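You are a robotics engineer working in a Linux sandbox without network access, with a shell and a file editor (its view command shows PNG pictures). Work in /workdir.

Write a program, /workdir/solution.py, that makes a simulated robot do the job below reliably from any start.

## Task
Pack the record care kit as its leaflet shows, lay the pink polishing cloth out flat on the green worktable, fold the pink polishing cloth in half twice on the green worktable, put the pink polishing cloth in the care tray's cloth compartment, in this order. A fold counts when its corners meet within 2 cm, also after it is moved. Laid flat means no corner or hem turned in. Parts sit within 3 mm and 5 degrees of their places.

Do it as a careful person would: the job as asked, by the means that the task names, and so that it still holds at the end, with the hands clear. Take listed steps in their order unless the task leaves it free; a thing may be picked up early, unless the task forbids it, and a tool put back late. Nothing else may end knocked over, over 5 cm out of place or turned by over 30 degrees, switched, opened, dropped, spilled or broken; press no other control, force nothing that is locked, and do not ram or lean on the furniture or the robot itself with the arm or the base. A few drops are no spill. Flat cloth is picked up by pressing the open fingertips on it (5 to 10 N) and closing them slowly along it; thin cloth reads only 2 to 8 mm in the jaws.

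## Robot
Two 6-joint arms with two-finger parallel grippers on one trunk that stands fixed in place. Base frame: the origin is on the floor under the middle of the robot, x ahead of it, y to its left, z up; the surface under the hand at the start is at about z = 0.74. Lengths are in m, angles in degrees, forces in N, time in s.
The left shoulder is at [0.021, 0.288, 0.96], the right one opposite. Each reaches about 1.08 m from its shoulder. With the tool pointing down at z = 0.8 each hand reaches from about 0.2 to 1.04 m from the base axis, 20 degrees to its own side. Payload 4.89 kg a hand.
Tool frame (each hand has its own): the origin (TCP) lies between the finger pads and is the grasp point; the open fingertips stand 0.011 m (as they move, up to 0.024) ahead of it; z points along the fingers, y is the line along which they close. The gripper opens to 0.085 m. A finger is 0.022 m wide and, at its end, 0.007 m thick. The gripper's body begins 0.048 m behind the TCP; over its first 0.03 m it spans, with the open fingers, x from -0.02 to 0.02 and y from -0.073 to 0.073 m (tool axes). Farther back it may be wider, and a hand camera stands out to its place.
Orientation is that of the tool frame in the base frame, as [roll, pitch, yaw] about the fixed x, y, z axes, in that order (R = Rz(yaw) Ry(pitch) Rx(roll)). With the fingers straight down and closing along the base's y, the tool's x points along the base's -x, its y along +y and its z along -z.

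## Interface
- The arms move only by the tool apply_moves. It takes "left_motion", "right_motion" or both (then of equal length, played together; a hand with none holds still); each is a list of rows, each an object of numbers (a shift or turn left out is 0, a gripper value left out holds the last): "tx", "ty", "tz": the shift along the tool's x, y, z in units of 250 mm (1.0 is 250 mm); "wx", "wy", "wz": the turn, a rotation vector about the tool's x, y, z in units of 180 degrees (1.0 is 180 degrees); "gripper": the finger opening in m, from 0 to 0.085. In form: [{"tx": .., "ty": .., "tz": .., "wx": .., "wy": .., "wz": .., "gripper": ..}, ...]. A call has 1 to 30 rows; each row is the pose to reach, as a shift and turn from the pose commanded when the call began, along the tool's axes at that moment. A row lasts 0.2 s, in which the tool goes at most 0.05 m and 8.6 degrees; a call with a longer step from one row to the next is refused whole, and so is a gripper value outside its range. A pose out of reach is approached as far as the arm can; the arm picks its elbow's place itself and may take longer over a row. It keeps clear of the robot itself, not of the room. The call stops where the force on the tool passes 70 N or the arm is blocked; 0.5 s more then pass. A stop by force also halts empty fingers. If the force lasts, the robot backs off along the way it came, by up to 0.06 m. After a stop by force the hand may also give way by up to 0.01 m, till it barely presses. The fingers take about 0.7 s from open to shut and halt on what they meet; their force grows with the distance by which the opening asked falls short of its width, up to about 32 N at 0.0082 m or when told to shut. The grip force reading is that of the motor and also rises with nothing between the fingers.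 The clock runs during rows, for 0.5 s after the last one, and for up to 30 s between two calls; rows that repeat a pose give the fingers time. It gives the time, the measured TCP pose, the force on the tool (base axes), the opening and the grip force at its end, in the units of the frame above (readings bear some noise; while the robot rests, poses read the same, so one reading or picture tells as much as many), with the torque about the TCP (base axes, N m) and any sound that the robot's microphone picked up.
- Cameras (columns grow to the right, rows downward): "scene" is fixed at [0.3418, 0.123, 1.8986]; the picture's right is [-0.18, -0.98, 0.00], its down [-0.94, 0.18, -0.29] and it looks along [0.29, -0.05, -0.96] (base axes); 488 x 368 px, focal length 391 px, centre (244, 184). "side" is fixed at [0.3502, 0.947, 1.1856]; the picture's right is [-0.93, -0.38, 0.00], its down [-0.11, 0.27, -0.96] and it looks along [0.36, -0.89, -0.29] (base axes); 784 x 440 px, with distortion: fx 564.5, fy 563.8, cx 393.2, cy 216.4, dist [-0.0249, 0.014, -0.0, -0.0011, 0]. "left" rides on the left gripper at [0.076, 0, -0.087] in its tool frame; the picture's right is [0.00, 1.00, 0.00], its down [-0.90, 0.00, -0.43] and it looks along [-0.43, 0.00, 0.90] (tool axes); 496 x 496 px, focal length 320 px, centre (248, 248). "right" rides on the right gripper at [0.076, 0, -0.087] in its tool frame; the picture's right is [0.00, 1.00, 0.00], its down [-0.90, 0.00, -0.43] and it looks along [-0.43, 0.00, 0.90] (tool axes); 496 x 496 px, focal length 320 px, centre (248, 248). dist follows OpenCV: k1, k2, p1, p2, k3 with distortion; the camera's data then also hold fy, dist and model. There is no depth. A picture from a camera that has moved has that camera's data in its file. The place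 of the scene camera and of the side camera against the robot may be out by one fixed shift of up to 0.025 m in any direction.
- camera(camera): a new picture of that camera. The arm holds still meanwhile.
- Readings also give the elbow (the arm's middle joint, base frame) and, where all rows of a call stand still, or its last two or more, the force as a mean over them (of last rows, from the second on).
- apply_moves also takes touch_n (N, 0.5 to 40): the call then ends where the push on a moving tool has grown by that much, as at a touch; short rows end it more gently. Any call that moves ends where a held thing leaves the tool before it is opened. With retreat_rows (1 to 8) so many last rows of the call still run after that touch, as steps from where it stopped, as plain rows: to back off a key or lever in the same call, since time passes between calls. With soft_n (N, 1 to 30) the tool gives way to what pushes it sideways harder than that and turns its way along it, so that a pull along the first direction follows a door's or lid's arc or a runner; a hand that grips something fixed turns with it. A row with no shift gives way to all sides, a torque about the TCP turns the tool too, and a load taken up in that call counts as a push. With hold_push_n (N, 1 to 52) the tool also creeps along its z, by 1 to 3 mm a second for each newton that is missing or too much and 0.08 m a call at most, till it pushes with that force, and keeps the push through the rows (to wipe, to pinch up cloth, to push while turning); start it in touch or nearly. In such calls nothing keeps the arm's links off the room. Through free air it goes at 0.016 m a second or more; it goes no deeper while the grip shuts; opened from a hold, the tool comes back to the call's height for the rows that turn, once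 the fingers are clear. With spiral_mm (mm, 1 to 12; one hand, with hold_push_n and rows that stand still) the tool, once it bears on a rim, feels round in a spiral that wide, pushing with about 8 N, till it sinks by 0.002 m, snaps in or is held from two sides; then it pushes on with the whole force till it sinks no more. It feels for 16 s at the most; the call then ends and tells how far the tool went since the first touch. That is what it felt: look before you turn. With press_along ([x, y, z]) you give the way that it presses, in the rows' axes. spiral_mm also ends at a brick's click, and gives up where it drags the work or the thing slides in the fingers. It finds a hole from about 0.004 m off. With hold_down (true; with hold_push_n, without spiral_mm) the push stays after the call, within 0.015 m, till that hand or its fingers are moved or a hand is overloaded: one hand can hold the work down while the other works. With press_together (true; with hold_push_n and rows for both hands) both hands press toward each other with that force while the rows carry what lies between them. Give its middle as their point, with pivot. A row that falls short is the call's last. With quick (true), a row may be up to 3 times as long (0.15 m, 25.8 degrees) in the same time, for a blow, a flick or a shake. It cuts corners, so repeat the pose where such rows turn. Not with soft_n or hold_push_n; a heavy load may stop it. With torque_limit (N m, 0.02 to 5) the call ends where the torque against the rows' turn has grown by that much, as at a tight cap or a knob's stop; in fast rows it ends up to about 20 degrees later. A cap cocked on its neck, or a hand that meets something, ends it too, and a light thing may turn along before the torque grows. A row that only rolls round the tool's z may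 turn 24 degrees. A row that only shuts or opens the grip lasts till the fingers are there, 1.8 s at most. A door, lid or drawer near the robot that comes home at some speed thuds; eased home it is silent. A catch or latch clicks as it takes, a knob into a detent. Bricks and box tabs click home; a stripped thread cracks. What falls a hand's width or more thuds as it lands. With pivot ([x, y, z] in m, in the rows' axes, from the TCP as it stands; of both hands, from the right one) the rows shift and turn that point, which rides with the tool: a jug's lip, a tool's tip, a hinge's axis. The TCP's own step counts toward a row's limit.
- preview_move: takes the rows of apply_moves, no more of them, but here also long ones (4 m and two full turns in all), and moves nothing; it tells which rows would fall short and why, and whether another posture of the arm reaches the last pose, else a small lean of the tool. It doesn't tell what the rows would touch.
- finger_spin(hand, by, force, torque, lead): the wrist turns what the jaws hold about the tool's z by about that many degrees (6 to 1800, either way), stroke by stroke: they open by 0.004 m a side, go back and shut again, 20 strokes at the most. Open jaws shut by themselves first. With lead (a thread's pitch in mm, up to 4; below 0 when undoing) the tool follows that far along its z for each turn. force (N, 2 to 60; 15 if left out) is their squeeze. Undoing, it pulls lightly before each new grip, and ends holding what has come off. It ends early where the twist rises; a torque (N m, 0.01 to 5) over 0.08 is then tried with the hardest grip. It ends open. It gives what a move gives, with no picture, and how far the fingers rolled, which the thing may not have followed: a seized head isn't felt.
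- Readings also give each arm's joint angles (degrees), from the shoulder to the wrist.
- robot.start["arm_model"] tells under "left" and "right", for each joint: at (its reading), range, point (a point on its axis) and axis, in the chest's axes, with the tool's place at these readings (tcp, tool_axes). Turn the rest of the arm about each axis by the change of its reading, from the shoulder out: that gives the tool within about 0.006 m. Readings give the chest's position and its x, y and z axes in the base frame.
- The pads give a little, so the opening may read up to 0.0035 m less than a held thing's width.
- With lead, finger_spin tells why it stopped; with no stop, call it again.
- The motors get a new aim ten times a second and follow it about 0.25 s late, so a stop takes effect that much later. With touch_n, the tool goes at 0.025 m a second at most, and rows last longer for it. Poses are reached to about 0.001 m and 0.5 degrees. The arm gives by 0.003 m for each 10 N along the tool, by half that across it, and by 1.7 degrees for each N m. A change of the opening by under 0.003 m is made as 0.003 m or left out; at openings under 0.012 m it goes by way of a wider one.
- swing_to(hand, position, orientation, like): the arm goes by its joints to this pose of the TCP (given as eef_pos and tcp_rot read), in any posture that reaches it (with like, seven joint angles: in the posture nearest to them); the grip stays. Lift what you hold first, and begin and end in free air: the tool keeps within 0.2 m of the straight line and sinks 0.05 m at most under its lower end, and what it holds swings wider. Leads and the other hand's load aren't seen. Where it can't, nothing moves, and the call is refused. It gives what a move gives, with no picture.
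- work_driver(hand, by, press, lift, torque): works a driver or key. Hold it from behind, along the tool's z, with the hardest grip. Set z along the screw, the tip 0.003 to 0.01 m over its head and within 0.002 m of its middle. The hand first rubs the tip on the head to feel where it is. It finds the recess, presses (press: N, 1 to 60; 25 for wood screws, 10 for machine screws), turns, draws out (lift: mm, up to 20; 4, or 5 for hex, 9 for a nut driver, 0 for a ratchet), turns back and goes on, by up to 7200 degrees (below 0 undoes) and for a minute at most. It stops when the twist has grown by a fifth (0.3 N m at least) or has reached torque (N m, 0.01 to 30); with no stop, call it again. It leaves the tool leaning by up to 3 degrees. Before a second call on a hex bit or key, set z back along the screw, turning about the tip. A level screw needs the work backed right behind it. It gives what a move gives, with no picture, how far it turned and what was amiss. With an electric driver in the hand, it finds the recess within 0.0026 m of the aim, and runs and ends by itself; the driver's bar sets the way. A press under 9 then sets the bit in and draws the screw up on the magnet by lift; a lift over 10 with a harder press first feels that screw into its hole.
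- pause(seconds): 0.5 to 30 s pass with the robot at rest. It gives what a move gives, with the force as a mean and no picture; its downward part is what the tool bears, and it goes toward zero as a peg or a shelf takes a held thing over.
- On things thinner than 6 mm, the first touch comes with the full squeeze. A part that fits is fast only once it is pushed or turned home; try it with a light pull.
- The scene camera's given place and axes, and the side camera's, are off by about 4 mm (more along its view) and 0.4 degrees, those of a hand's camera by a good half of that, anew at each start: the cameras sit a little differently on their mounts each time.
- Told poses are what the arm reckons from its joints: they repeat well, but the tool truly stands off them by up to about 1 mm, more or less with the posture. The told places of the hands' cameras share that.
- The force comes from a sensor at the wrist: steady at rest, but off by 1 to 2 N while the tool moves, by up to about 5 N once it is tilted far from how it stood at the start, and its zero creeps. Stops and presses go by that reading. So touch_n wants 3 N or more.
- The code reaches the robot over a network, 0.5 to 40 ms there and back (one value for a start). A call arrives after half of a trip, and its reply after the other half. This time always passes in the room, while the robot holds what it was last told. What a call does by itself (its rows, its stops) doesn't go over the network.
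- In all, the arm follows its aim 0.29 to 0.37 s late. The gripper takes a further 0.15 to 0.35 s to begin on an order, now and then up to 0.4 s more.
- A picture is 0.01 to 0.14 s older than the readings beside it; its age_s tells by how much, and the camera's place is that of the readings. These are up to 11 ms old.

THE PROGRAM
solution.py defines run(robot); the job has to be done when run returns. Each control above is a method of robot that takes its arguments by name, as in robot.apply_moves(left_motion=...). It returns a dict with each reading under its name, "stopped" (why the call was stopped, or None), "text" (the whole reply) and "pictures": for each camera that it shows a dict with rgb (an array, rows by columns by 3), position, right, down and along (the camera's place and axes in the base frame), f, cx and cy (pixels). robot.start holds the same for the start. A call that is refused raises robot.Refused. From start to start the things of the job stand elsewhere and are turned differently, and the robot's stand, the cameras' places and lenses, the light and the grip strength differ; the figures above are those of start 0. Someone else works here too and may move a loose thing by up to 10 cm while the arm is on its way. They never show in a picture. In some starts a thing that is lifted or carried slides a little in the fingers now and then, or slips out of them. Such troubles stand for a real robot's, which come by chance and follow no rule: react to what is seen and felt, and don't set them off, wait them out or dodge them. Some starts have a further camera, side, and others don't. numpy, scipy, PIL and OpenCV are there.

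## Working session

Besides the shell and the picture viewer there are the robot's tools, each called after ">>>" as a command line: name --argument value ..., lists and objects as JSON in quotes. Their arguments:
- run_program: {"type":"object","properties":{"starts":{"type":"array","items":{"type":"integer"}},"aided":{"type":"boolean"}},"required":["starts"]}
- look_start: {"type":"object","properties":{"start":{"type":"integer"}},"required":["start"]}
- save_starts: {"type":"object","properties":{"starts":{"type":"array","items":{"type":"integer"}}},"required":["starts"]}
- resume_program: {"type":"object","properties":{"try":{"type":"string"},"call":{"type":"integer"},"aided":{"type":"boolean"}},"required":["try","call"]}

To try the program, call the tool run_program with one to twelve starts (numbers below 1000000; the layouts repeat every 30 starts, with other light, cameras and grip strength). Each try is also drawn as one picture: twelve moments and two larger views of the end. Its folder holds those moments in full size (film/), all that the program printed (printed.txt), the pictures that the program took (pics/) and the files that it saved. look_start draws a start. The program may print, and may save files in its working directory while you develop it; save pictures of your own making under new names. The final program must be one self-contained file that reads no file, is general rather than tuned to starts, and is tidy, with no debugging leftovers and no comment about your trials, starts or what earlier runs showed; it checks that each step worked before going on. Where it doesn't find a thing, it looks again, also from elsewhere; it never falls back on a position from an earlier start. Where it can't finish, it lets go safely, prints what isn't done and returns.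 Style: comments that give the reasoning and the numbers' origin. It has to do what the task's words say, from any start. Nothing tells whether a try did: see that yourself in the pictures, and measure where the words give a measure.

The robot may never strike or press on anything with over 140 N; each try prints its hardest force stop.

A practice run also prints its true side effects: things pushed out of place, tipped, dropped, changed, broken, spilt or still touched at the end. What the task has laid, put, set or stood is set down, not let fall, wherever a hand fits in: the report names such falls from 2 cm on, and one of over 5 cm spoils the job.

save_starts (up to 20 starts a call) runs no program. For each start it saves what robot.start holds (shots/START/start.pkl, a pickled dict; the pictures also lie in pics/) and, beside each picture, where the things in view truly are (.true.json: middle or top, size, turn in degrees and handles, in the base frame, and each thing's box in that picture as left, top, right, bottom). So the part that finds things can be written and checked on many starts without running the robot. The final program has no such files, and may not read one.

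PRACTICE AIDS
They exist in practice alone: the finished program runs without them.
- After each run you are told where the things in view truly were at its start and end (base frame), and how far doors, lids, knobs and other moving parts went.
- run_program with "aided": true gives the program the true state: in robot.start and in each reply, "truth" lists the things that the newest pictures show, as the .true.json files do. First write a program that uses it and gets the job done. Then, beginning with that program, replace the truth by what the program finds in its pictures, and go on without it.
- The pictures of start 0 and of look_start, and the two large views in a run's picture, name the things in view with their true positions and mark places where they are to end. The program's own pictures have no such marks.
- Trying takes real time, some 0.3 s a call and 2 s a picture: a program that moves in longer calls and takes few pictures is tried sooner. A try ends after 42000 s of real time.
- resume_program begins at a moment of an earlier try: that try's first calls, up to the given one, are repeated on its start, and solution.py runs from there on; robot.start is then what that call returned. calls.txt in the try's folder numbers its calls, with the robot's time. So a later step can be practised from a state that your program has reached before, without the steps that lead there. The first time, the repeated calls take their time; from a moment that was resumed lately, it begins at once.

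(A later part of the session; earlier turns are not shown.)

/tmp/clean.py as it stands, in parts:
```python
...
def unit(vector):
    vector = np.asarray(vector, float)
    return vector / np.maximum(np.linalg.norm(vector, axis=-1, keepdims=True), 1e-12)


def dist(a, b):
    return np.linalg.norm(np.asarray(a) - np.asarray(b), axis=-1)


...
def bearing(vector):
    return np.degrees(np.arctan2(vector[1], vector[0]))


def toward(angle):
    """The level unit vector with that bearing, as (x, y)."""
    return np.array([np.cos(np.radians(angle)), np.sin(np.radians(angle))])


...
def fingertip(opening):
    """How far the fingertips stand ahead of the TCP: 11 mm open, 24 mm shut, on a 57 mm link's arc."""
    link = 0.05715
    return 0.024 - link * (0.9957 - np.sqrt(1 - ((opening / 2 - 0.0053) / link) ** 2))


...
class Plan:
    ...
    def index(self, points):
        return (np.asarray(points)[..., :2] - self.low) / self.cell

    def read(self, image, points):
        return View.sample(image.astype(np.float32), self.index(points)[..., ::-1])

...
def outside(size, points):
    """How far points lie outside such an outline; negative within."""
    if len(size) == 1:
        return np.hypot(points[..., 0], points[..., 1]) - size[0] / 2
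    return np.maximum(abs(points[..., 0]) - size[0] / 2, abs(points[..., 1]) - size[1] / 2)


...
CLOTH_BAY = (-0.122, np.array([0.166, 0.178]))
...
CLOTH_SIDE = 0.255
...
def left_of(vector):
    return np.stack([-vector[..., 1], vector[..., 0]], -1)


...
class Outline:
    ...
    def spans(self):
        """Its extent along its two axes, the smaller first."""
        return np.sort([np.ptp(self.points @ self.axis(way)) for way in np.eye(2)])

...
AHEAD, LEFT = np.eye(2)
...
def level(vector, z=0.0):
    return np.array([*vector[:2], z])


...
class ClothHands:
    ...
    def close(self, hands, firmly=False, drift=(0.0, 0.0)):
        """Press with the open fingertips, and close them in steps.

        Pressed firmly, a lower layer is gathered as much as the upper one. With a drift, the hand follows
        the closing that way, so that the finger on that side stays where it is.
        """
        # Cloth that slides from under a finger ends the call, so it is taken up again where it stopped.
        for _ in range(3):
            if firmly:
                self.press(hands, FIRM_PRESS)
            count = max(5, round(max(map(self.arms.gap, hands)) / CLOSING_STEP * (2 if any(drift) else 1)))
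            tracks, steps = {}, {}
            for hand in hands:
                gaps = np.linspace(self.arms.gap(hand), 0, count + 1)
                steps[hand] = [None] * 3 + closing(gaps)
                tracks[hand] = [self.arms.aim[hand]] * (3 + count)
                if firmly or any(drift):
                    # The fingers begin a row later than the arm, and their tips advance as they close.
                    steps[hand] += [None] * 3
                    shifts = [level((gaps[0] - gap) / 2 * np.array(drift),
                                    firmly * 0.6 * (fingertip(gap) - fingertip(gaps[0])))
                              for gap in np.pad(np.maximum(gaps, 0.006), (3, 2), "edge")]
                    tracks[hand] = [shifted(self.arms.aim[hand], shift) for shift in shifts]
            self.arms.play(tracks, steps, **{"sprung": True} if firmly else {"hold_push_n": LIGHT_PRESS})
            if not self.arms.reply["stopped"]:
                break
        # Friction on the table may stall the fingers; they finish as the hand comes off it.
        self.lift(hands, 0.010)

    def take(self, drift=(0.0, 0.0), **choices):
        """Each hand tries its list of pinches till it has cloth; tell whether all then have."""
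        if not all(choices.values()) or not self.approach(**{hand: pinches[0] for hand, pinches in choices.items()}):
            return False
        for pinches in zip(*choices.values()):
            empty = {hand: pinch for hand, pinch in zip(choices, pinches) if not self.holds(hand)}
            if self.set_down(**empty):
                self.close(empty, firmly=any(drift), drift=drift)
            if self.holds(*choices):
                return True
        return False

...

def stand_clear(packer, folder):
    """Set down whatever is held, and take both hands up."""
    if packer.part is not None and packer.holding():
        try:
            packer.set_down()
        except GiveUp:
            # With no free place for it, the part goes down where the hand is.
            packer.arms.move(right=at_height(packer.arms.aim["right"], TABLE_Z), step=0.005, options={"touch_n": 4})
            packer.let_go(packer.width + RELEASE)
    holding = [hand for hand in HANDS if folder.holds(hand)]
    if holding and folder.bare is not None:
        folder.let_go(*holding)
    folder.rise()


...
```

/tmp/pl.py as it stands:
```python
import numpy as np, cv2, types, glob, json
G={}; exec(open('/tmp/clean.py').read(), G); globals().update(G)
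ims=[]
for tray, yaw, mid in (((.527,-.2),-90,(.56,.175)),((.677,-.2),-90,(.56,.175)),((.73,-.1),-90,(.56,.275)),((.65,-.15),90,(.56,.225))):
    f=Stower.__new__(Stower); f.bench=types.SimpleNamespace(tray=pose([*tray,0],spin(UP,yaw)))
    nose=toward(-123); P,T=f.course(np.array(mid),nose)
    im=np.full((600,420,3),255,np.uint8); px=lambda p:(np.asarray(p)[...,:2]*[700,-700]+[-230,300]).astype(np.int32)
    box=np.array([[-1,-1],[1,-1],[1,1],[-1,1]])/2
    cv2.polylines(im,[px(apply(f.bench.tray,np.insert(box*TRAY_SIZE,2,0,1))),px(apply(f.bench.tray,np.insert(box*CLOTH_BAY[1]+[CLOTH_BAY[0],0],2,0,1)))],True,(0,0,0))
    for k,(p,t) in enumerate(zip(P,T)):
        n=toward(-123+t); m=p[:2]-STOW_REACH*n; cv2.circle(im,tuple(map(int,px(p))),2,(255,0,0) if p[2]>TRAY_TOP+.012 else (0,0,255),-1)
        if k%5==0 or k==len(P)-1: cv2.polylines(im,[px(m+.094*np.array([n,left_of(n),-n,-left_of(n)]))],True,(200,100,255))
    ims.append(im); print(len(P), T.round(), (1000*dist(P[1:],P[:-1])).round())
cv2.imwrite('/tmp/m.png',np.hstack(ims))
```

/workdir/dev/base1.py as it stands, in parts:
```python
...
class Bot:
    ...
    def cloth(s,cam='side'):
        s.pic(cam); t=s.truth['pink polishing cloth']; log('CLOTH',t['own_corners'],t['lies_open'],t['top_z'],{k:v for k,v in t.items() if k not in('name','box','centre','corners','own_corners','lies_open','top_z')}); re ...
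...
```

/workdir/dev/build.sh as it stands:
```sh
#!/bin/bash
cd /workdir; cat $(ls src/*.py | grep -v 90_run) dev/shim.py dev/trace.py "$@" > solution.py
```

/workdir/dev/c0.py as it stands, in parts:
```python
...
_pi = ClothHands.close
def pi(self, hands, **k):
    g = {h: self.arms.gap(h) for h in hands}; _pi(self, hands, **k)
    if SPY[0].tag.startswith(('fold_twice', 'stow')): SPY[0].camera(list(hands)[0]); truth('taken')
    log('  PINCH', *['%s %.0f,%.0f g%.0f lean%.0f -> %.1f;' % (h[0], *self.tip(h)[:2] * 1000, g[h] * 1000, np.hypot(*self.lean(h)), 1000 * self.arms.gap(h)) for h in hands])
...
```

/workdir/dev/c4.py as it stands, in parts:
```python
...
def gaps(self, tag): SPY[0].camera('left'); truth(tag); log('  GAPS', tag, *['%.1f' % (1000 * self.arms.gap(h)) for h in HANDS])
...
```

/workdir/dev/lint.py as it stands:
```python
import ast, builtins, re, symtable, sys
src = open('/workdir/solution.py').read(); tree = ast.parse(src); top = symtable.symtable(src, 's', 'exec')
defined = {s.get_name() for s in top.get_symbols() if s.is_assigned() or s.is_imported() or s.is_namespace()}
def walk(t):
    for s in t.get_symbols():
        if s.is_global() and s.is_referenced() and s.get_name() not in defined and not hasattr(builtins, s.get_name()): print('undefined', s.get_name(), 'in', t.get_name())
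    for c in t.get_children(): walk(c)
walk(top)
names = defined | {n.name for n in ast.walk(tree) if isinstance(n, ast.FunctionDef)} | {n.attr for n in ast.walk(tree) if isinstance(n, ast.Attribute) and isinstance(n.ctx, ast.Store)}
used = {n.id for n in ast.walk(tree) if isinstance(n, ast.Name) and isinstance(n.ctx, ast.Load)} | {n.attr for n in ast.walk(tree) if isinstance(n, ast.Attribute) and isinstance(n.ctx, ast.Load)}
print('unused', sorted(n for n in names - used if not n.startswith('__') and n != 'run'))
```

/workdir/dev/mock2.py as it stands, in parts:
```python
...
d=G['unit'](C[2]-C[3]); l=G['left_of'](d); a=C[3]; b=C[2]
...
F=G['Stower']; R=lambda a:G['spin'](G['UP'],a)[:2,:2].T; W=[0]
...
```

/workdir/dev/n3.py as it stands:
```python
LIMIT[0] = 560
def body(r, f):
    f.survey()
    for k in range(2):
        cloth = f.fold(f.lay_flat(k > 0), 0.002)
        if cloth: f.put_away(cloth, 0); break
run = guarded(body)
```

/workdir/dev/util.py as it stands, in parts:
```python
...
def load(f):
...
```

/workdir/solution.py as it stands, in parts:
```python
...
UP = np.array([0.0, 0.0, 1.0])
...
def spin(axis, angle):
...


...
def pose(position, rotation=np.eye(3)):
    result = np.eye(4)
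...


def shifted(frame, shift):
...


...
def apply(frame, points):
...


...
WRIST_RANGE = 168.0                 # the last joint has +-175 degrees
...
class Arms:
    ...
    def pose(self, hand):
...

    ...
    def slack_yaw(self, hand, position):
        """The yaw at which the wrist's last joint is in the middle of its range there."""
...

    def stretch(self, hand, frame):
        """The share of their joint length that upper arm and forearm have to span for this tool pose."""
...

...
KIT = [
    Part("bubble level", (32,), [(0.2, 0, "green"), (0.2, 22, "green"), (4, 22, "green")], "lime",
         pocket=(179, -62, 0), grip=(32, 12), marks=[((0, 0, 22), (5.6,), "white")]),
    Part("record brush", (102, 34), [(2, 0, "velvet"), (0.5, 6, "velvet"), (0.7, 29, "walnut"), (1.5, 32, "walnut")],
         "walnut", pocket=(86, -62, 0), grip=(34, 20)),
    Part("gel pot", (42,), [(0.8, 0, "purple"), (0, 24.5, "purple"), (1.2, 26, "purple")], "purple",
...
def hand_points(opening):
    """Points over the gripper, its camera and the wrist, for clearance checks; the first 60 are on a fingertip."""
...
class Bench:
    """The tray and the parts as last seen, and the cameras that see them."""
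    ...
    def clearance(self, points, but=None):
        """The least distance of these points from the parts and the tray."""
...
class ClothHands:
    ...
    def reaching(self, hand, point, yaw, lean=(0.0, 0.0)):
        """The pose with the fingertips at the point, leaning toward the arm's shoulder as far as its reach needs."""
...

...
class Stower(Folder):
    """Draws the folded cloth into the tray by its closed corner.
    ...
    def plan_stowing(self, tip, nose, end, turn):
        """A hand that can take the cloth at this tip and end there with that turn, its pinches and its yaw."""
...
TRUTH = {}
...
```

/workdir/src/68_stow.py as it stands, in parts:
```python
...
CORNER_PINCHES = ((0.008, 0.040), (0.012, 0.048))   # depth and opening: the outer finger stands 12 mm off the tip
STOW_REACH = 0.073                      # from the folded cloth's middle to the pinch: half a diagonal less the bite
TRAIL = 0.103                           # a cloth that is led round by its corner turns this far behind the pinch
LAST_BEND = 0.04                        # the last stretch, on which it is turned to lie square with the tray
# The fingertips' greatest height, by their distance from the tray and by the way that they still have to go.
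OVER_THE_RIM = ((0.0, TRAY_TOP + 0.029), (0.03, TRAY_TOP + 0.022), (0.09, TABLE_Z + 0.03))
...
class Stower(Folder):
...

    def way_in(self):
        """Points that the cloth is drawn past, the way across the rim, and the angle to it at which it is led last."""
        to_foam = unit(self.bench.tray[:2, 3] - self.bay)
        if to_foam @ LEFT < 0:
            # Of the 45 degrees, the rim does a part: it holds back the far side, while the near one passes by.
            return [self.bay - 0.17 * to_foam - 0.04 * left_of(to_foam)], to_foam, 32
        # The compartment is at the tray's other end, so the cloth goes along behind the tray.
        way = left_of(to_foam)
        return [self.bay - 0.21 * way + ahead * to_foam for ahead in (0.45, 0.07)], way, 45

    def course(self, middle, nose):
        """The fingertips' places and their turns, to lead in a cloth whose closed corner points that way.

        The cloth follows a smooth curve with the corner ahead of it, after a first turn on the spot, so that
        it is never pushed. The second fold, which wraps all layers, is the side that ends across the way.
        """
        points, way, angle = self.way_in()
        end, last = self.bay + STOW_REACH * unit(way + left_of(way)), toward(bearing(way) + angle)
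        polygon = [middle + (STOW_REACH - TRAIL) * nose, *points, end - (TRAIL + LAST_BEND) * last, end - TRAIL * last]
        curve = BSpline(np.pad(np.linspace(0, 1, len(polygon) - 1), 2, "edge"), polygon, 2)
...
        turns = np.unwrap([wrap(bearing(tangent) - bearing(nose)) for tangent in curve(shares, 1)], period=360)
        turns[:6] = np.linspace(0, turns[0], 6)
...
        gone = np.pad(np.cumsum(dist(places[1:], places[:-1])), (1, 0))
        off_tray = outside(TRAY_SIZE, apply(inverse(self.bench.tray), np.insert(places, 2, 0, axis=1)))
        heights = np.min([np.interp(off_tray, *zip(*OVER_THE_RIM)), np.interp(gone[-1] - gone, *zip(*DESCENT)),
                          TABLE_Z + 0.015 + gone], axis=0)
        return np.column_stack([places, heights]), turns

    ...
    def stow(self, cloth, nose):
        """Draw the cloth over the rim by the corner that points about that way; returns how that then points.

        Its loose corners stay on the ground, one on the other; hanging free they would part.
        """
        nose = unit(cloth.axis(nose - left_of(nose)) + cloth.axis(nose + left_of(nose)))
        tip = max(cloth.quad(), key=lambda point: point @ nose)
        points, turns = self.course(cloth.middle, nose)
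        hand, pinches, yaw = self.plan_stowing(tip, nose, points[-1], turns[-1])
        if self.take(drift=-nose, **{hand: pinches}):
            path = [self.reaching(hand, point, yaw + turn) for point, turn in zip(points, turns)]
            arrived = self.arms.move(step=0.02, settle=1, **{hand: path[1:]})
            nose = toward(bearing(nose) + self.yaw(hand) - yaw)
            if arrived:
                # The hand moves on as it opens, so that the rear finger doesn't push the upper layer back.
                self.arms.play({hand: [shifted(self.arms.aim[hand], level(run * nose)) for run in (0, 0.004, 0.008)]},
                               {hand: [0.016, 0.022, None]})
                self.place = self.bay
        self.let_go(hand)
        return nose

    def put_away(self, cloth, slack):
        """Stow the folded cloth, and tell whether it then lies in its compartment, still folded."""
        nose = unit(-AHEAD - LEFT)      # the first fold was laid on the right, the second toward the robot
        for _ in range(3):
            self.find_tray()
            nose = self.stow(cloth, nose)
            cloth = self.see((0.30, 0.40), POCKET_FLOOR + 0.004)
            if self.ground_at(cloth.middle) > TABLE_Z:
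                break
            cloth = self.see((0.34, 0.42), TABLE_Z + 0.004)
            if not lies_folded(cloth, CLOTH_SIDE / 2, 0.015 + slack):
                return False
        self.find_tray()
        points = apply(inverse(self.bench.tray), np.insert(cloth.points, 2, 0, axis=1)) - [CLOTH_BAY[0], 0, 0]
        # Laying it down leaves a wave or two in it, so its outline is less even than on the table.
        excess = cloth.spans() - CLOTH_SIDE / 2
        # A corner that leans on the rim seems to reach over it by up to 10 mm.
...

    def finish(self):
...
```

```bash
cd /workdir; python - <<'E'
p='src/68_stow.py'; s=open(p).read()
s=s.replace("STOW_REACH = 0.073 ","STOW_REACH = 0.075 ")
s=s.replace('''LAST_BEND = 0.04                        # the last stretch, on which it is turned to lie square with the tray
''','''# The last stretch of the way, and its angle to the way across the rim. The cloth lies square at 45 degrees; the
# rim does the rest of that turn, as it holds back the side that is longer in crossing it.
LAST_STRETCH, LAST_ANGLE = 0.04, 32
''')
a=s.index('    def way_in'); b=s.index('        curve = BSpline')
s=s[:a]+'''    def way_in(self):
        """Points on the table that the cloth is drawn past, and the way along which it then crosses the rim."""
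        to_foam = unit(self.bench.tray[:2, 3] - self.bay)
        if to_foam @ LEFT < 0:
            return [self.bay - 0.17 * to_foam - 0.04 * left_of(to_foam)], to_foam
        # The compartment is at the tray's other end, so the cloth goes along behind the tray, clear of its corner.
        way = left_of(to_foam)
        return [self.bay - 0.21 * way + ahead * to_foam for ahead in (0.45, 0.06)], way

    def course(self, middle, nose):
        """The fingertips' places and their turns, to lead in a cloth whose closed corner points that way.

        The cloth follows a smooth curve with the corner ahead of it, after a first turn on the spot, so that
        it is never pushed. The second fold, which wraps all layers, is the side that ends across the way.
        """
        points, way = self.way_in()
        start, end = middle + (STOW_REACH - TRAIL) * nose, self.bay + STOW_REACH * unit(way + left_of(way))
        polygon = ([start] + [point for point in points if dist(point, self.bay) < dist(start, self.bay) - 0.02]
                   + [end - back * toward(bearing(way) + LAST_ANGLE) for back in (TRAIL + LAST_STRETCH, TRAIL)])
'''+s[b:]
s=s.replace("for run in (0, 0.004, 0.008)]","for run in (0, 0.003, 0.006)]")
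s=s.replace('''        # Laying it down leaves a wave or two in it, so its outline is less even than on the table.
        excess = cloth.spans() - CLOTH_SIDE / 2
        # A corner that leans on the rim seems to reach over it by up to 10 mm.
        return outside(CLOTH_BAY[1], points).max() < 0.010 and excess.min() > -0.020 and excess.max() < 0.016 + slack
''','''        # Corners that lean on a wall stand nearer to the camera, and seem to reach farther out than they do.
        excess = cloth.spans() - CLOTH_SIDE / 2
        return outside(CLOTH_BAY[1], points).max() < 0.020 and excess.min() > -0.020 and excess.max() < 0.018 + slack
''')
s=s.replace("self.take(drift=-nose, **{hand: pinches})","self.take(firmly=True, drift=-nose, **{hand: pinches})")
open(p,'w').write(s)

p='src/62_hands.py'; s=open(p).read()
s=s.replace("def take(self, drift=(0.0, 0.0), **choices):","def take(self, firmly=False, drift=(0.0, 0.0), **choices):").replace("self.close(empty, firmly=any(drift), drift=drift)","self.close(empty, firmly, drift)")
s=s.replace("                if firmly or any(drift):\n","                if firmly:\n")
s=s.replace('''                    shifts = [level((gaps[0] - gap) / 2 * np.array(drift),
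                                    firmly * 0.6 * (fingertip(gap) - fingertip(gaps[0])))
''','''                    shifts = [level((gaps[0] - gap) / 2 * np.array(drift), 0.6 * (fingertip(gap) - fingertip(gaps[0])))
''')
s=s.replace('''        Pressed firmly, a lower layer is gathered as much as the upper one. With a drift, the hand follows
        the closing that way, so that the finger on that side stays where it is.''','''        Pressed firmly, a lower layer is gathered as much as the upper one. With a drift as well, the hand
        follows the closing that way, so that the finger on that side stays where it is.''')
open(p,'w').write(s)

p='src/90_run.py'; s=open(p).read()
s=s.replace('''    stand_clear(packer, folder)
''','''    try:
        stand_clear(packer, folder)
    except robot.Refused as trouble:
        print(f"The hands could not be taken clear: {trouble}")
''')
open(p,'w').write(s)
E
dev/build.sh dev/c0.py dev/n1.py dev/n3.py && for n in 0 12 28 6 2; do python dev/mock2.py $n | head -1; grep "^R lie\|^R put\|CRASH\|GIVEUP\|DONE\|Error\|OVERS" /tmp/mock/log.txt | cut -c1-160; done; cat src/*.py > solution.py; python dev/lint.py; cp solution.py /tmp/clean.py; python /tmp/pl.py > /dev/null; cat src/68_stow.py
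```

```text
0 sim time 11 max stretch 0.948
CRASH Traceback (most recent call last):
    try: body(*prepare(robot)); log('DONE')
TypeError: pi() takes 2 positional arguments but 4 were given
12 sim time 11 max stretch 0.797
CRASH Traceback (most recent call last):
    try: body(*prepare(robot)); log('DONE')
TypeError: pi() takes 2 positional arguments but 4 were given
28 sim time 12 max stretch 0.932
CRASH Traceback (most recent call last):
    try: body(*prepare(robot)); log('DONE')
TypeError: pi() takes 2 positional arguments but 4 were given
6 sim time 11 max stretch 0.8
CRASH Traceback (most recent call last):
    try: body(*prepare(robot)); log('DONE')
TypeError: pi() takes 2 positional arguments but 4 were given
2 sim time 12 max stretch 0.873
CRASH Traceback (most recent call last):
    try: body(*prepare(robot)); log('DONE')
TypeError: pi() takes 2 positional arguments but 4 were given
unused []
# ------------------------------------------------------------------------------------------------
# Stowing the cloth
# ------------------------------------------------------------------------------------------------

CORNER_PINCHES = ((0.008, 0.040), (0.012, 0.048))   # depth and opening: the outer finger stands 12 mm off the tip
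STOW_REACH = 0.075                      # from the folded cloth's middle to the pinch: half a diagonal less the bite
TRAIL = 0.103                           # a cloth that is led round by its corner turns this far behind the pinch
# The last stretch of the way, and its angle to the way across the rim. The cloth lies square at 45 degrees; the
# rim does the rest of that turn, as it holds back the side that is longer in crossing it.
LAST_STRETCH, LAST_ANGLE = 0.04, 32
# The fingertips' greatest height, by their distance from the tray and by the way that they still have to go.
OVER_THE_RIM = ((0.0, TRAY_TOP + 0.029), (0.03, TRAY_TOP + 0.022), (0.09, TABLE_Z + 0.03))
DESCENT = ((0.0, POCKET_FLOOR + 0.006), (0.028, TRAY_TOP), (0.073, TRAY_TOP + 0.022), (0.14, TRAY_TOP + 0.029))
FOLD_TRIES = 8


class Stower(Folder):
    """Draws the folded cloth into the tray by its closed corner.

    There all four layers are joined. Pinched anywhere else, the top layer may be drawn off the others.
    """

    @property
    def bay(self):
        return apply(self.bench.tray, [CLOTH_BAY[0], 0, 0])[:2]

    def find_tray(self):
        self.bench.track_tray([self.view_of(self.bench.tray[:2, 3], 0.36)])

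    def way_in(self):
        """Points on the table that the cloth is drawn past, and the way along which it then crosses the rim."""
        to_foam = unit(self.bench.tray[:2, 3] - self.bay)
        if to_foam @ LEFT < 0:
            return [self.bay - 0.17 * to_foam - 0.04 * left_of(to_foam)], to_foam
        # The compartment is at the tray's other end, so the cloth goes along behind the tray, clear of its corner.
        way = left_of(to_foam)
        return [self.bay - 0.21 * way + ahead * to_foam for ahead in (0.45, 0.06)], way

    def course(self, middle, nose):
        """The fingertips' places and their turns, to lead in a cloth whose closed corner points that way.

        The cloth follows a smooth curve with the corner ahead of it, after a first turn on the spot, so that
        it is never pushed. The second fold, which wraps all layers, is the side that ends across the way.
        """
        points, way = self.way_in()
        start, end = middle + (STOW_REACH - TRAIL) * nose, self.bay + STOW_REACH * unit(way + left_of(way))
        polygon = ([start] + [point for point in points if dist(point, self.bay) < dist(start, self.bay) - 0.02]
                   + [end - back * toward(bearing(way) + LAST_ANGLE) for back in (TRAIL + LAST_STRETCH, TRAIL)])
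        curve = BSpline(np.pad(np.linspace(0, 1, len(polygon) - 1), 2, "edge"), polygon, 2)
        shares = np.pad(np.linspace(0, 1, 6 * len(polygon)), (5, 0), "edge")
        turns = np.unwrap([wrap(bearing(tangent) - bearing(nose)) for tangent in curve(shares, 1)], period=360)
        turns[:6] = np.linspace(0, turns[0], 6)
        places = curve(shares) + TRAIL * toward(bearing(nose) + turns).T
        gone = np.pad(np.cumsum(dist(places[1:], places[:-1])), (1, 0))
        off_tray = outside(TRAY_SIZE, apply(inverse(self.bench.tray), np.insert(places, 2, 0, axis=1)))
        heights = np.min([np.interp(off_tray, *zip(*OVER_THE_RIM)), np.interp(gone[-1] - gone, *zip(*DESCENT)),
                          TABLE_Z + 0.015 + gone], axis=0)
        return np.column_stack([places, heights]), turns

    def plan_stowing(self, tip, nose, end, turn):
        """A hand that can take the cloth at this tip and end there with that turn, its pinches and its yaw."""
        for hand in ("right", "left"):
            for yaw in self.yaws_for(hand, tip, bearing(nose) + 90, end[:2], turn):
                # The hand leans so that one finger stands on the table and the other on the four layers.
                pinches = self.pinches(hand, yaw, [(tip - depth * nose, opening) for depth, opening in CORNER_PINCHES],
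                                       5 * nose)
                if pinches and self.is_clear(hand, with_tip(end, yaw + turn), 0.022):
                    return hand, pinches, yaw
        raise GiveUp("no hand gets from the folded cloth to its compartment")

    def stow(self, cloth, nose):
        """Draw the cloth over the rim by the corner that points about that way; returns how that then points.

        Its loose corners stay on the ground, one on the other; hanging free they would part.
        """
        nose = unit(cloth.axis(nose - left_of(nose)) + cloth.axis(nose + left_of(nose)))
        tip = max(cloth.quad(), key=lambda point: point @ nose)
        points, turns = self.course(cloth.middle, nose)
        hand, pinches, yaw = self.plan_stowing(tip, nose, points[-1], turns[-1])
        if self.take(firmly=True, drift=-nose, **{hand: pinches}):
            path = [self.reaching(hand, point, yaw + turn) for point, turn in zip(points, turns)]
            arrived = self.arms.move(step=0.02, settle=1, **{hand: path[1:]})
            nose = toward(bearing(nose) + self.yaw(hand) - yaw)
            if arrived:
                # The hand moves on as it opens, so that the rear finger doesn't push the upper layer back.
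                self.arms.play({hand: [shifted(self.arms.aim[hand], level(run * nose)) for run in (0, 0.003, 0.006)]},
                               {hand: [0.016, 0.022, None]})
                self.place = self.bay
        self.let_go(hand)
        return nose

    def put_away(self, cloth, slack):
        """Stow the folded cloth, and tell whether it then lies in its compartment, still folded."""
        nose = unit(-AHEAD - LEFT)      # the first fold was laid on the right, the second toward the robot
        for _ in range(3):
            self.find_tray()
            nose = self.stow(cloth, nose)
            cloth = self.see((0.30, 0.40), POCKET_FLOOR + 0.004)
            if self.ground_at(cloth.middle) > TABLE_Z:
                break
            cloth = self.see((0.34, 0.42), TABLE_Z + 0.004)
            if not lies_folded(cloth, CLOTH_SIDE / 2, 0.015 + slack):
                return False
        self.find_tray()
        points = apply(inverse(self.bench.tray), np.insert(cloth.points, 2, 0, axis=1)) - [CLOTH_BAY[0], 0, 0]
        # Corners that lean on a wall stand nearer to the camera, and seem to reach farther out than they do.
        excess = cloth.spans() - CLOTH_SIDE / 2
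        return outside(CLOTH_BAY[1], points).max() < 0.020 and excess.min() > -0.020 and excess.max() < 0.018 + slack

    def finish(self):
        """Lay flat, fold and stow; whatever goes amiss on the way, the cloth is laid flat again."""
        self.survey()
        for attempt in range(FOLD_TRIES):
            # Handling stretches the cloth and leaves creases in it, so later tries are allowed a little more.
            slack = 0.0005 * attempt
            cloth = self.fold(self.lay_flat(attempt > 0), slack)
            if cloth and self.put_away(cloth, slack):
                return
        raise GiveUp("the cloth does not lie neatly folded in its compartment")


Traceback (most recent call last):
  File "/workdir/dev/mock2.py", line 51, in <module>
    print('min stretch',min(MS),'least hand distance',round(min(HD),3))
                        ~~~^^^^
ValueError: min() iterable argument is empty
Traceback (most recent call last):
  File "/workdir/dev/mock2.py", line 51, in <module>
    print('min stretch',min(MS),'least hand distance',round(min(HD),3))
                        ~~~^^^^
ValueError: min() iterable argument is empty
Traceback (most recent call last):
  File "/workdir/dev/mock2.py", line 51, in <module>
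    print('min stretch',min(MS),'least hand distance',round(min(HD),3))
                        ~~~^^^^
ValueError: min() iterable argument is empty
Traceback (most recent call last):
  File "/workdir/dev/mock2.py", line 51, in <module>
    print('min stretch',min(MS),'least hand distance',round(min(HD),3))
                        ~~~^^^^
ValueError: min() iterable argument is empty
Traceback (most recent call last):
  File "/workdir/dev/mock2.py", line 51, in <module>
    print('min stretch',min(MS),'least hand distance',round(min(HD),3))
                        ~~~^^^^
ValueError: min() iterable argument is empty
```

View /tmp/m.png

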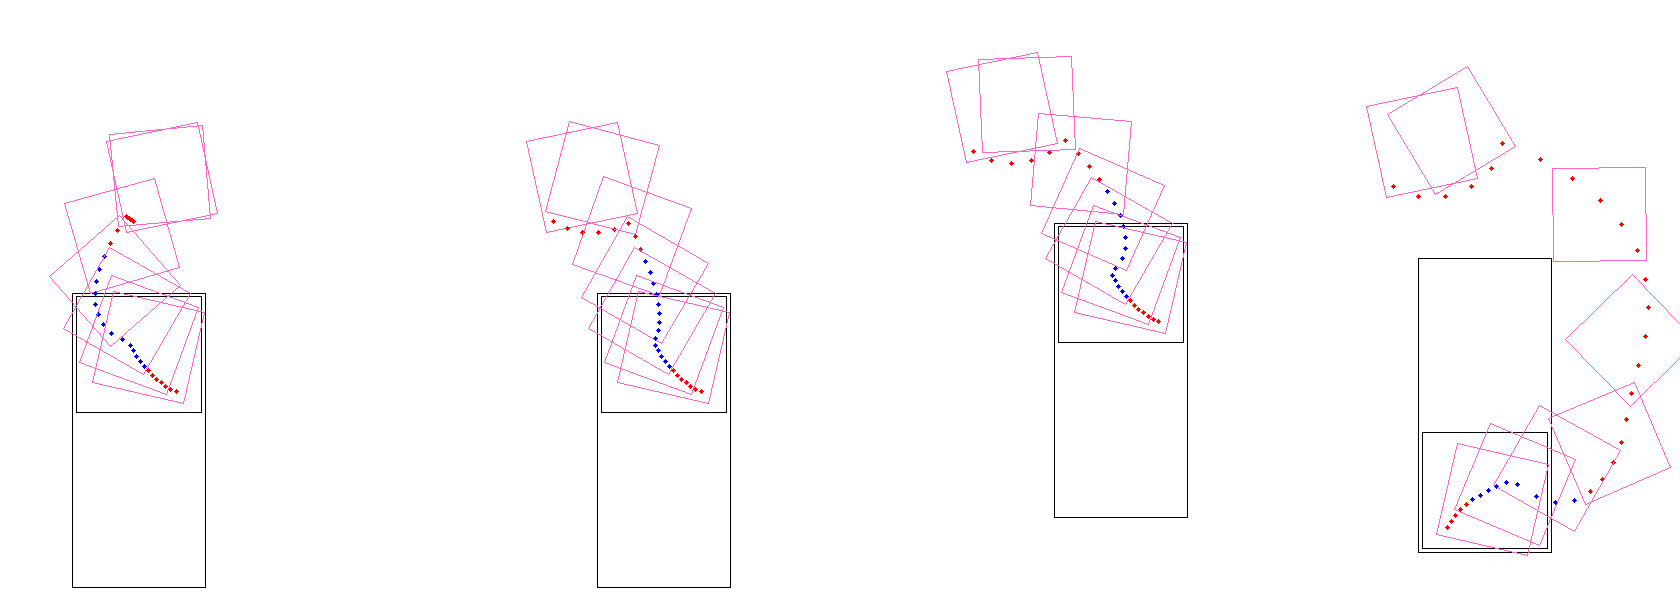

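```bash
cd /workdir; sed -i 's/^def pi(self, hands, \*\*k):/def pi(self, hands, *a, **k):/; s/_pi(self, hands, \*\*k)/_pi(self, hands, *a, **k)/' dev/c0.py; dev/build.sh dev/c0.py dev/n1.py dev/n3.py && for n in 12 2; do python dev/mock2.py $n | head -1; grep "^R lie\|^R put\|CRASH\|GIVEUP\|DONE\|Error\|OVERS" /tmp/mock/log.txt | cut -c1-160; done; cat src/*.py > solution.py; sed -n 1,12p dev/mock2.py | cut -c1-260; cat > /tmp/feas.py <<'E'
import numpy as np, pickle, glob, json, types
G={}; exec(open('/workdir/solution.py').read(), G); globals().update(G)
for n in range(30):
    st=pickle.load(open(f'/workdir/shots/{n}/start.pkl','rb'))
    T={t['name']:t for f in glob.glob(f'/workdir/shots/{n}/pics/*.true.json') for t in (lambda d: d if isinstance(d,list) else d.get('things',[]))(json.load(open(f)))}
    b=Bench(types.SimpleNamespace(start=st)); t=T['record care tray']; b.tray=pose([*t['centre'][:2],0],spin(UP,t['yaw'])); b.packed=list(KIT)
    f=Stower(b); f.bare=np.ones(f.plan.shape,bool); tab=T['green worktable']['top']; f.far_x=tab[0]+0.29
    res=[]
    for dx,dy,h in ((0,0,-123),(-.04,-.03,-135),(.05,.03,-110)):
        mid=np.array([.56+dx,tab[1]+.37+dy]); nose=toward(h); P,Tn=f.course(mid,nose)
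        try:
            hand,p,yaw=f.plan_stowing(mid+.094*nose,nose,P[-1],Tn[-1]); F=[f.reaching(hand,q,yaw+k) for q,k in zip(P,Tn)]
            cl=min(b.clearance(apply(x,hand_points(0.004))) for x in F); rel=b.clearance(apply(shifted(F[-1],level(.006*toward(h+Tn[-1]))),hand_points(0.022)))
            res.append('%s y%4.0f cl%3.0f rel%3.0f st%.2f wr%4.0f x%+.2f'%(hand[0],yaw,1000*cl,1000*rel,max(f.arms.stretch(hand,x) for x in F),max(abs(yaw+k-f.arms.slack_yaw(hand,q[:2])) for q,k in zip(P,Tn)),max(apply(x,hand_points(.004))[:,0].max() for x in F)-f.far_x))
        except GiveUp as e: res.append('GIVEUP')
    print(n,' | '.join(res))
print(WRIST_RANGE)
E
python /tmp/feas.py
```

```text
12 sim time 200 max stretch 0.969
R lie turn -5 mid [ 0. -0.] over -14 tail [751. -80.] z [-12. -14. -14. -14.] bay [ 0.54 -0.33]
R put_away True
DONE
2 sim time 194 max stretch 0.983
R lie turn -0 mid [0. 0.] over -19 tail [-419.   77.] z [-14. -14. -14. -14.] bay [ 0.73 -0.03]
R put_away True
DONE
"""Dry run of the cloth code on drawn pictures: python dev/mock2.py [start]"""
import sys,os,runpy,numpy as np,cv2
sys.path.insert(0,'/workdir/dev'); from mock import *
n=int(sys.argv[1]) if len(sys.argv)>1 else 0; r=Robot(n); T={t['name']:t for t in r.truth}; os.makedirs('/tmp/mock',exist_ok=True); os.chdir('/tmp/mock')
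G=runpy.run_path('/workdir/solution.py'); G=G['run'].__globals__
tx,ty=T['green worktable']['top'][:2]; C=np.array(T['pink polishing cloth']['own_corners'])[:,:2]
d=G['unit'](C[2]-C[3]); l=G['left_of'](d); a=C[3]; b=C[2]
shape=[np.array([a,a+.07*d-.0*l-.05*l, (a+b)/2-.04*l, b-.05*d-.05*l, b, b-.05*d+.05*l,(a+b)/2+.16*l,a+.05*d+.07*l])]
def cam(s,camera):
    p=dict(s.start['pictures'].get(camera,s.start['pictures']['scene']))
    if camera in s.p:
        R=s.R[camera]; p.update(position=s.p[camera]+R@[.076,0,-.087],right=R[:,1],down=R@[-.903,0,-.43],along=R@[-.43,0,.903])
0 r y -33 cl  6 rel  3 st0.82 wr  72 x-0.20 | r y -45 cl  6 rel  3 st0.81 wr  86 x-0.20 | r y -20 cl  6 rel  3 st0.85 wr  57 x-0.20
1 r y -33 cl  6 rel  3 st0.82 wr  72 x-0.20 | r y -45 cl  6 rel  3 st0.81 wr  86 x-0.20 | r y -20 cl  6 rel  3 st0.85 wr  57 x-0.20
2 r y -33 cl  6 rel  3 st0.90 wr  75 x-0.20 | r y -45 cl  6 rel  3 st0.90 wr  89 x-0.20 | r y -20 cl  6 rel  3 st0.93 wr  60 x-0.20
3 r y -33 cl  6 rel  3 st0.87 wr  75 x-0.20 | r y -45 cl  6 rel  3 st0.85 wr  89 x-0.20 | r y -20 cl  6 rel  3 st0.90 wr  60 x-0.20
4 r y -33 cl  6 rel  3 st0.85 wr  78 x-0.20 | r y -45 cl  6 rel  3 st0.80 wr  92 x-0.20 | r y -20 cl  6 rel  3 st0.91 wr  72 x-0.20
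5 r y -33 cl  6 rel  3 st0.80 wr  75 x-0.20 | r y -45 cl  6 rel  3 st0.76 wr  89 x-0.20 | r y -20 cl  6 rel  3 st0.86 wr  69 x-0.20
6 r y -33 cl  6 rel  3 st0.74 wr  76 x-0.20 | r y -45 cl  6 rel  3 st0.68 wr  86 x-0.20 | r y -20 cl  6 rel  3 st0.81 wr  81 x-0.20
7 r y -33 cl  6 rel  3 st0.91 wr  78 x-0.20 | r y -45 cl  6 rel  3 st0.90 wr  92 x-0.20 | r y -20 cl  6 rel  3 st0.94 wr  63 x-0.20
8 r y -33 cl  6 rel  3 st0.75 wr  72 x-0.20 | r y -45 cl  6 rel  3 st0.71 wr  86 x-0.20 | r y -20 cl  6 rel  3 st0.81 wr  67 x-0.20
9 r y -33 cl  6 rel  3 st0.71 wr  69 x-0.20 | r y -45 cl  6 rel  3 st0.67 wr  82 x-0.20 | r y -20 cl  6 rel  3 st0.77 wr  64 x-0.20
10 r y -33 cl  6 rel  3 st0.74 wr  69 x-0.20 | r y -45 cl  6 rel  3 st0.73 wr  82 x-0.20 | r y -20 cl  6 rel  3 st0.78 wr  54 x-0.20
11 r y -33 cl  6 rel  3 st0.71 wr  69 x-0.20 | r y -45 cl  6 rel  3 st0.67 wr  82 x-0.20 | r y -20 cl  6 rel  3 st0.77 wr  64 x-0.20
12 r y -33 cl  6 rel  6 st0.91 wr  75 x-0.04 | r y -45 cl  6 rel  6 st0.88 wr  89 x-0.04 | r y -20 cl  6 rel  6 st0.94 wr  66 x-0.05
13 r y -33 cl  6 rel  3 st0.74 wr  69 x-0.20 | r y -45 cl  6 rel  3 st0.73 wr  82 x-0.20 | r y -20 cl  6 rel  3 st0.78 wr  54 x-0.20
14 r y -33 cl  6 rel  3 st0.75 wr  72 x-0.20 | r y -45 cl  6 rel  3 st0.71 wr  86 x-0.20 | r y -20 cl  6 rel  3 st0.81 wr  67 x-0.20
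15 r y -33 cl  6 rel  3 st0.74 wr  69 x-0.20 | r y -45 cl  6 rel  3 st0.73 wr  82 x-0.20 | r y -20 cl  6 rel  3 st0.78 wr  54 x-0.20
16 r y -33 cl  6 rel  3 st0.86 wr  72 x-0.20 | r y -45 cl  6 rel  3 st0.86 wr  86 x-0.20 | r y -20 cl  6 rel  3 st0.88 wr  57 x-0.20
17 r y -33 cl  6 rel  3 st0.69 wr  72 x-0.20 | r y -45 cl  6 rel  3 st0.64 wr  82 x-0.20 | r y -20 cl  6 rel  3 st0.77 wr  78 x-0.20
18 r y -33 cl  6 rel  3 st0.75 wr  72 x-0.20 | r y -45 cl  6 rel  3 st0.71 wr  86 x-0.20 | r y -20 cl  6 rel  3 st0.81 wr  67 x-0.20
19 r y -33 cl  6 rel  3 st0.88 wr  78 x-0.20 | r y -45 cl  6 rel  3 st0.87 wr  92 x-0.20 | r y -20 cl  6 rel  3 st0.92 wr  63 x-0.20
20 r y -33 cl  6 rel  3 st0.86 wr  72 x-0.20 | r y -45 cl  6 rel  3 st0.86 wr  86 x-0.20 | r y -20 cl  6 rel  3 st0.88 wr  57 x-0.20
21 r y -33 cl  6 rel  3 st0.87 wr  75 x-0.20 | r y -45 cl  6 rel  3 st0.85 wr  89 x-0.20 | r y -20 cl  6 rel  3 st0.90 wr  60 x-0.20
22 r y -33 cl  6 rel  3 st0.78 wr  72 x-0.20 | r y -45 cl  6 rel  3 st0.77 wr  86 x-0.20 | r y -20 cl  6 rel  3 st0.82 wr  57 x-0.20
23 r y -33 cl  6 rel  3 st0.66 wr  65 x-0.20 | r y -45 cl  6 rel  3 st0.63 wr  78 x-0.20 | r y -20 cl  6 rel  3 st0.73 wr  60 x-0.20
24 r y -33 cl  6 rel  3 st0.74 wr  69 x-0.20 | r y -45 cl  6 rel  3 st0.73 wr  82 x-0.20 | r y -20 cl  6 rel  3 st0.78 wr  54 x-0.20
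25 r y -33 cl  6 rel  3 st0.78 wr  72 x-0.20 | r y -45 cl  6 rel  3 st0.77 wr  86 x-0.20 | r y -20 cl  6 rel  3 st0.82 wr  57 x-0.20
26 r y -33 cl  6 rel  3 st0.71 wr  69 x-0.20 | r y -45 cl  6 rel  3 st0.67 wr  82 x-0.20 | r y -20 cl  6 rel  3 st0.77 wr  64 x-0.20
27 r y -33 cl  6 rel  3 st0.78 wr  72 x-0.20 | r y -45 cl  6 rel  3 st0.77 wr  86 x-0.20 | r y -20 cl  6 rel  3 st0.82 wr  57 x-0.20
28 r y -33 cl  6 rel  6 st0.91 wr  75 x-0.04 | r y -45 cl  6 rel  6 st0.89 wr  89 x-0.03 | r y -20 cl  6 rel  6 st0.96 wr  62 x-0.04
29 r y -33 cl  6 rel  3 st0.66 wr  65 x-0.20 | r y -45 cl  6 rel  3 st0.63 wr  78 x-0.20 | r y -20 cl  6 rel  3 st0.73 wr  60 x-0.20
168.0
```

```bash
cd /workdir; cat src/*.py > solution.py; python dev/lint.py; python -c "import ast;ast.parse(open('solution.py').read())"; grep -c "TRUTH\|truth\|Spy" solution.py; awk 'length>120' solution.py | head; cp solution.py dev/clean_085.py; cp -r src src_v085
```

```text
unused []
0
```

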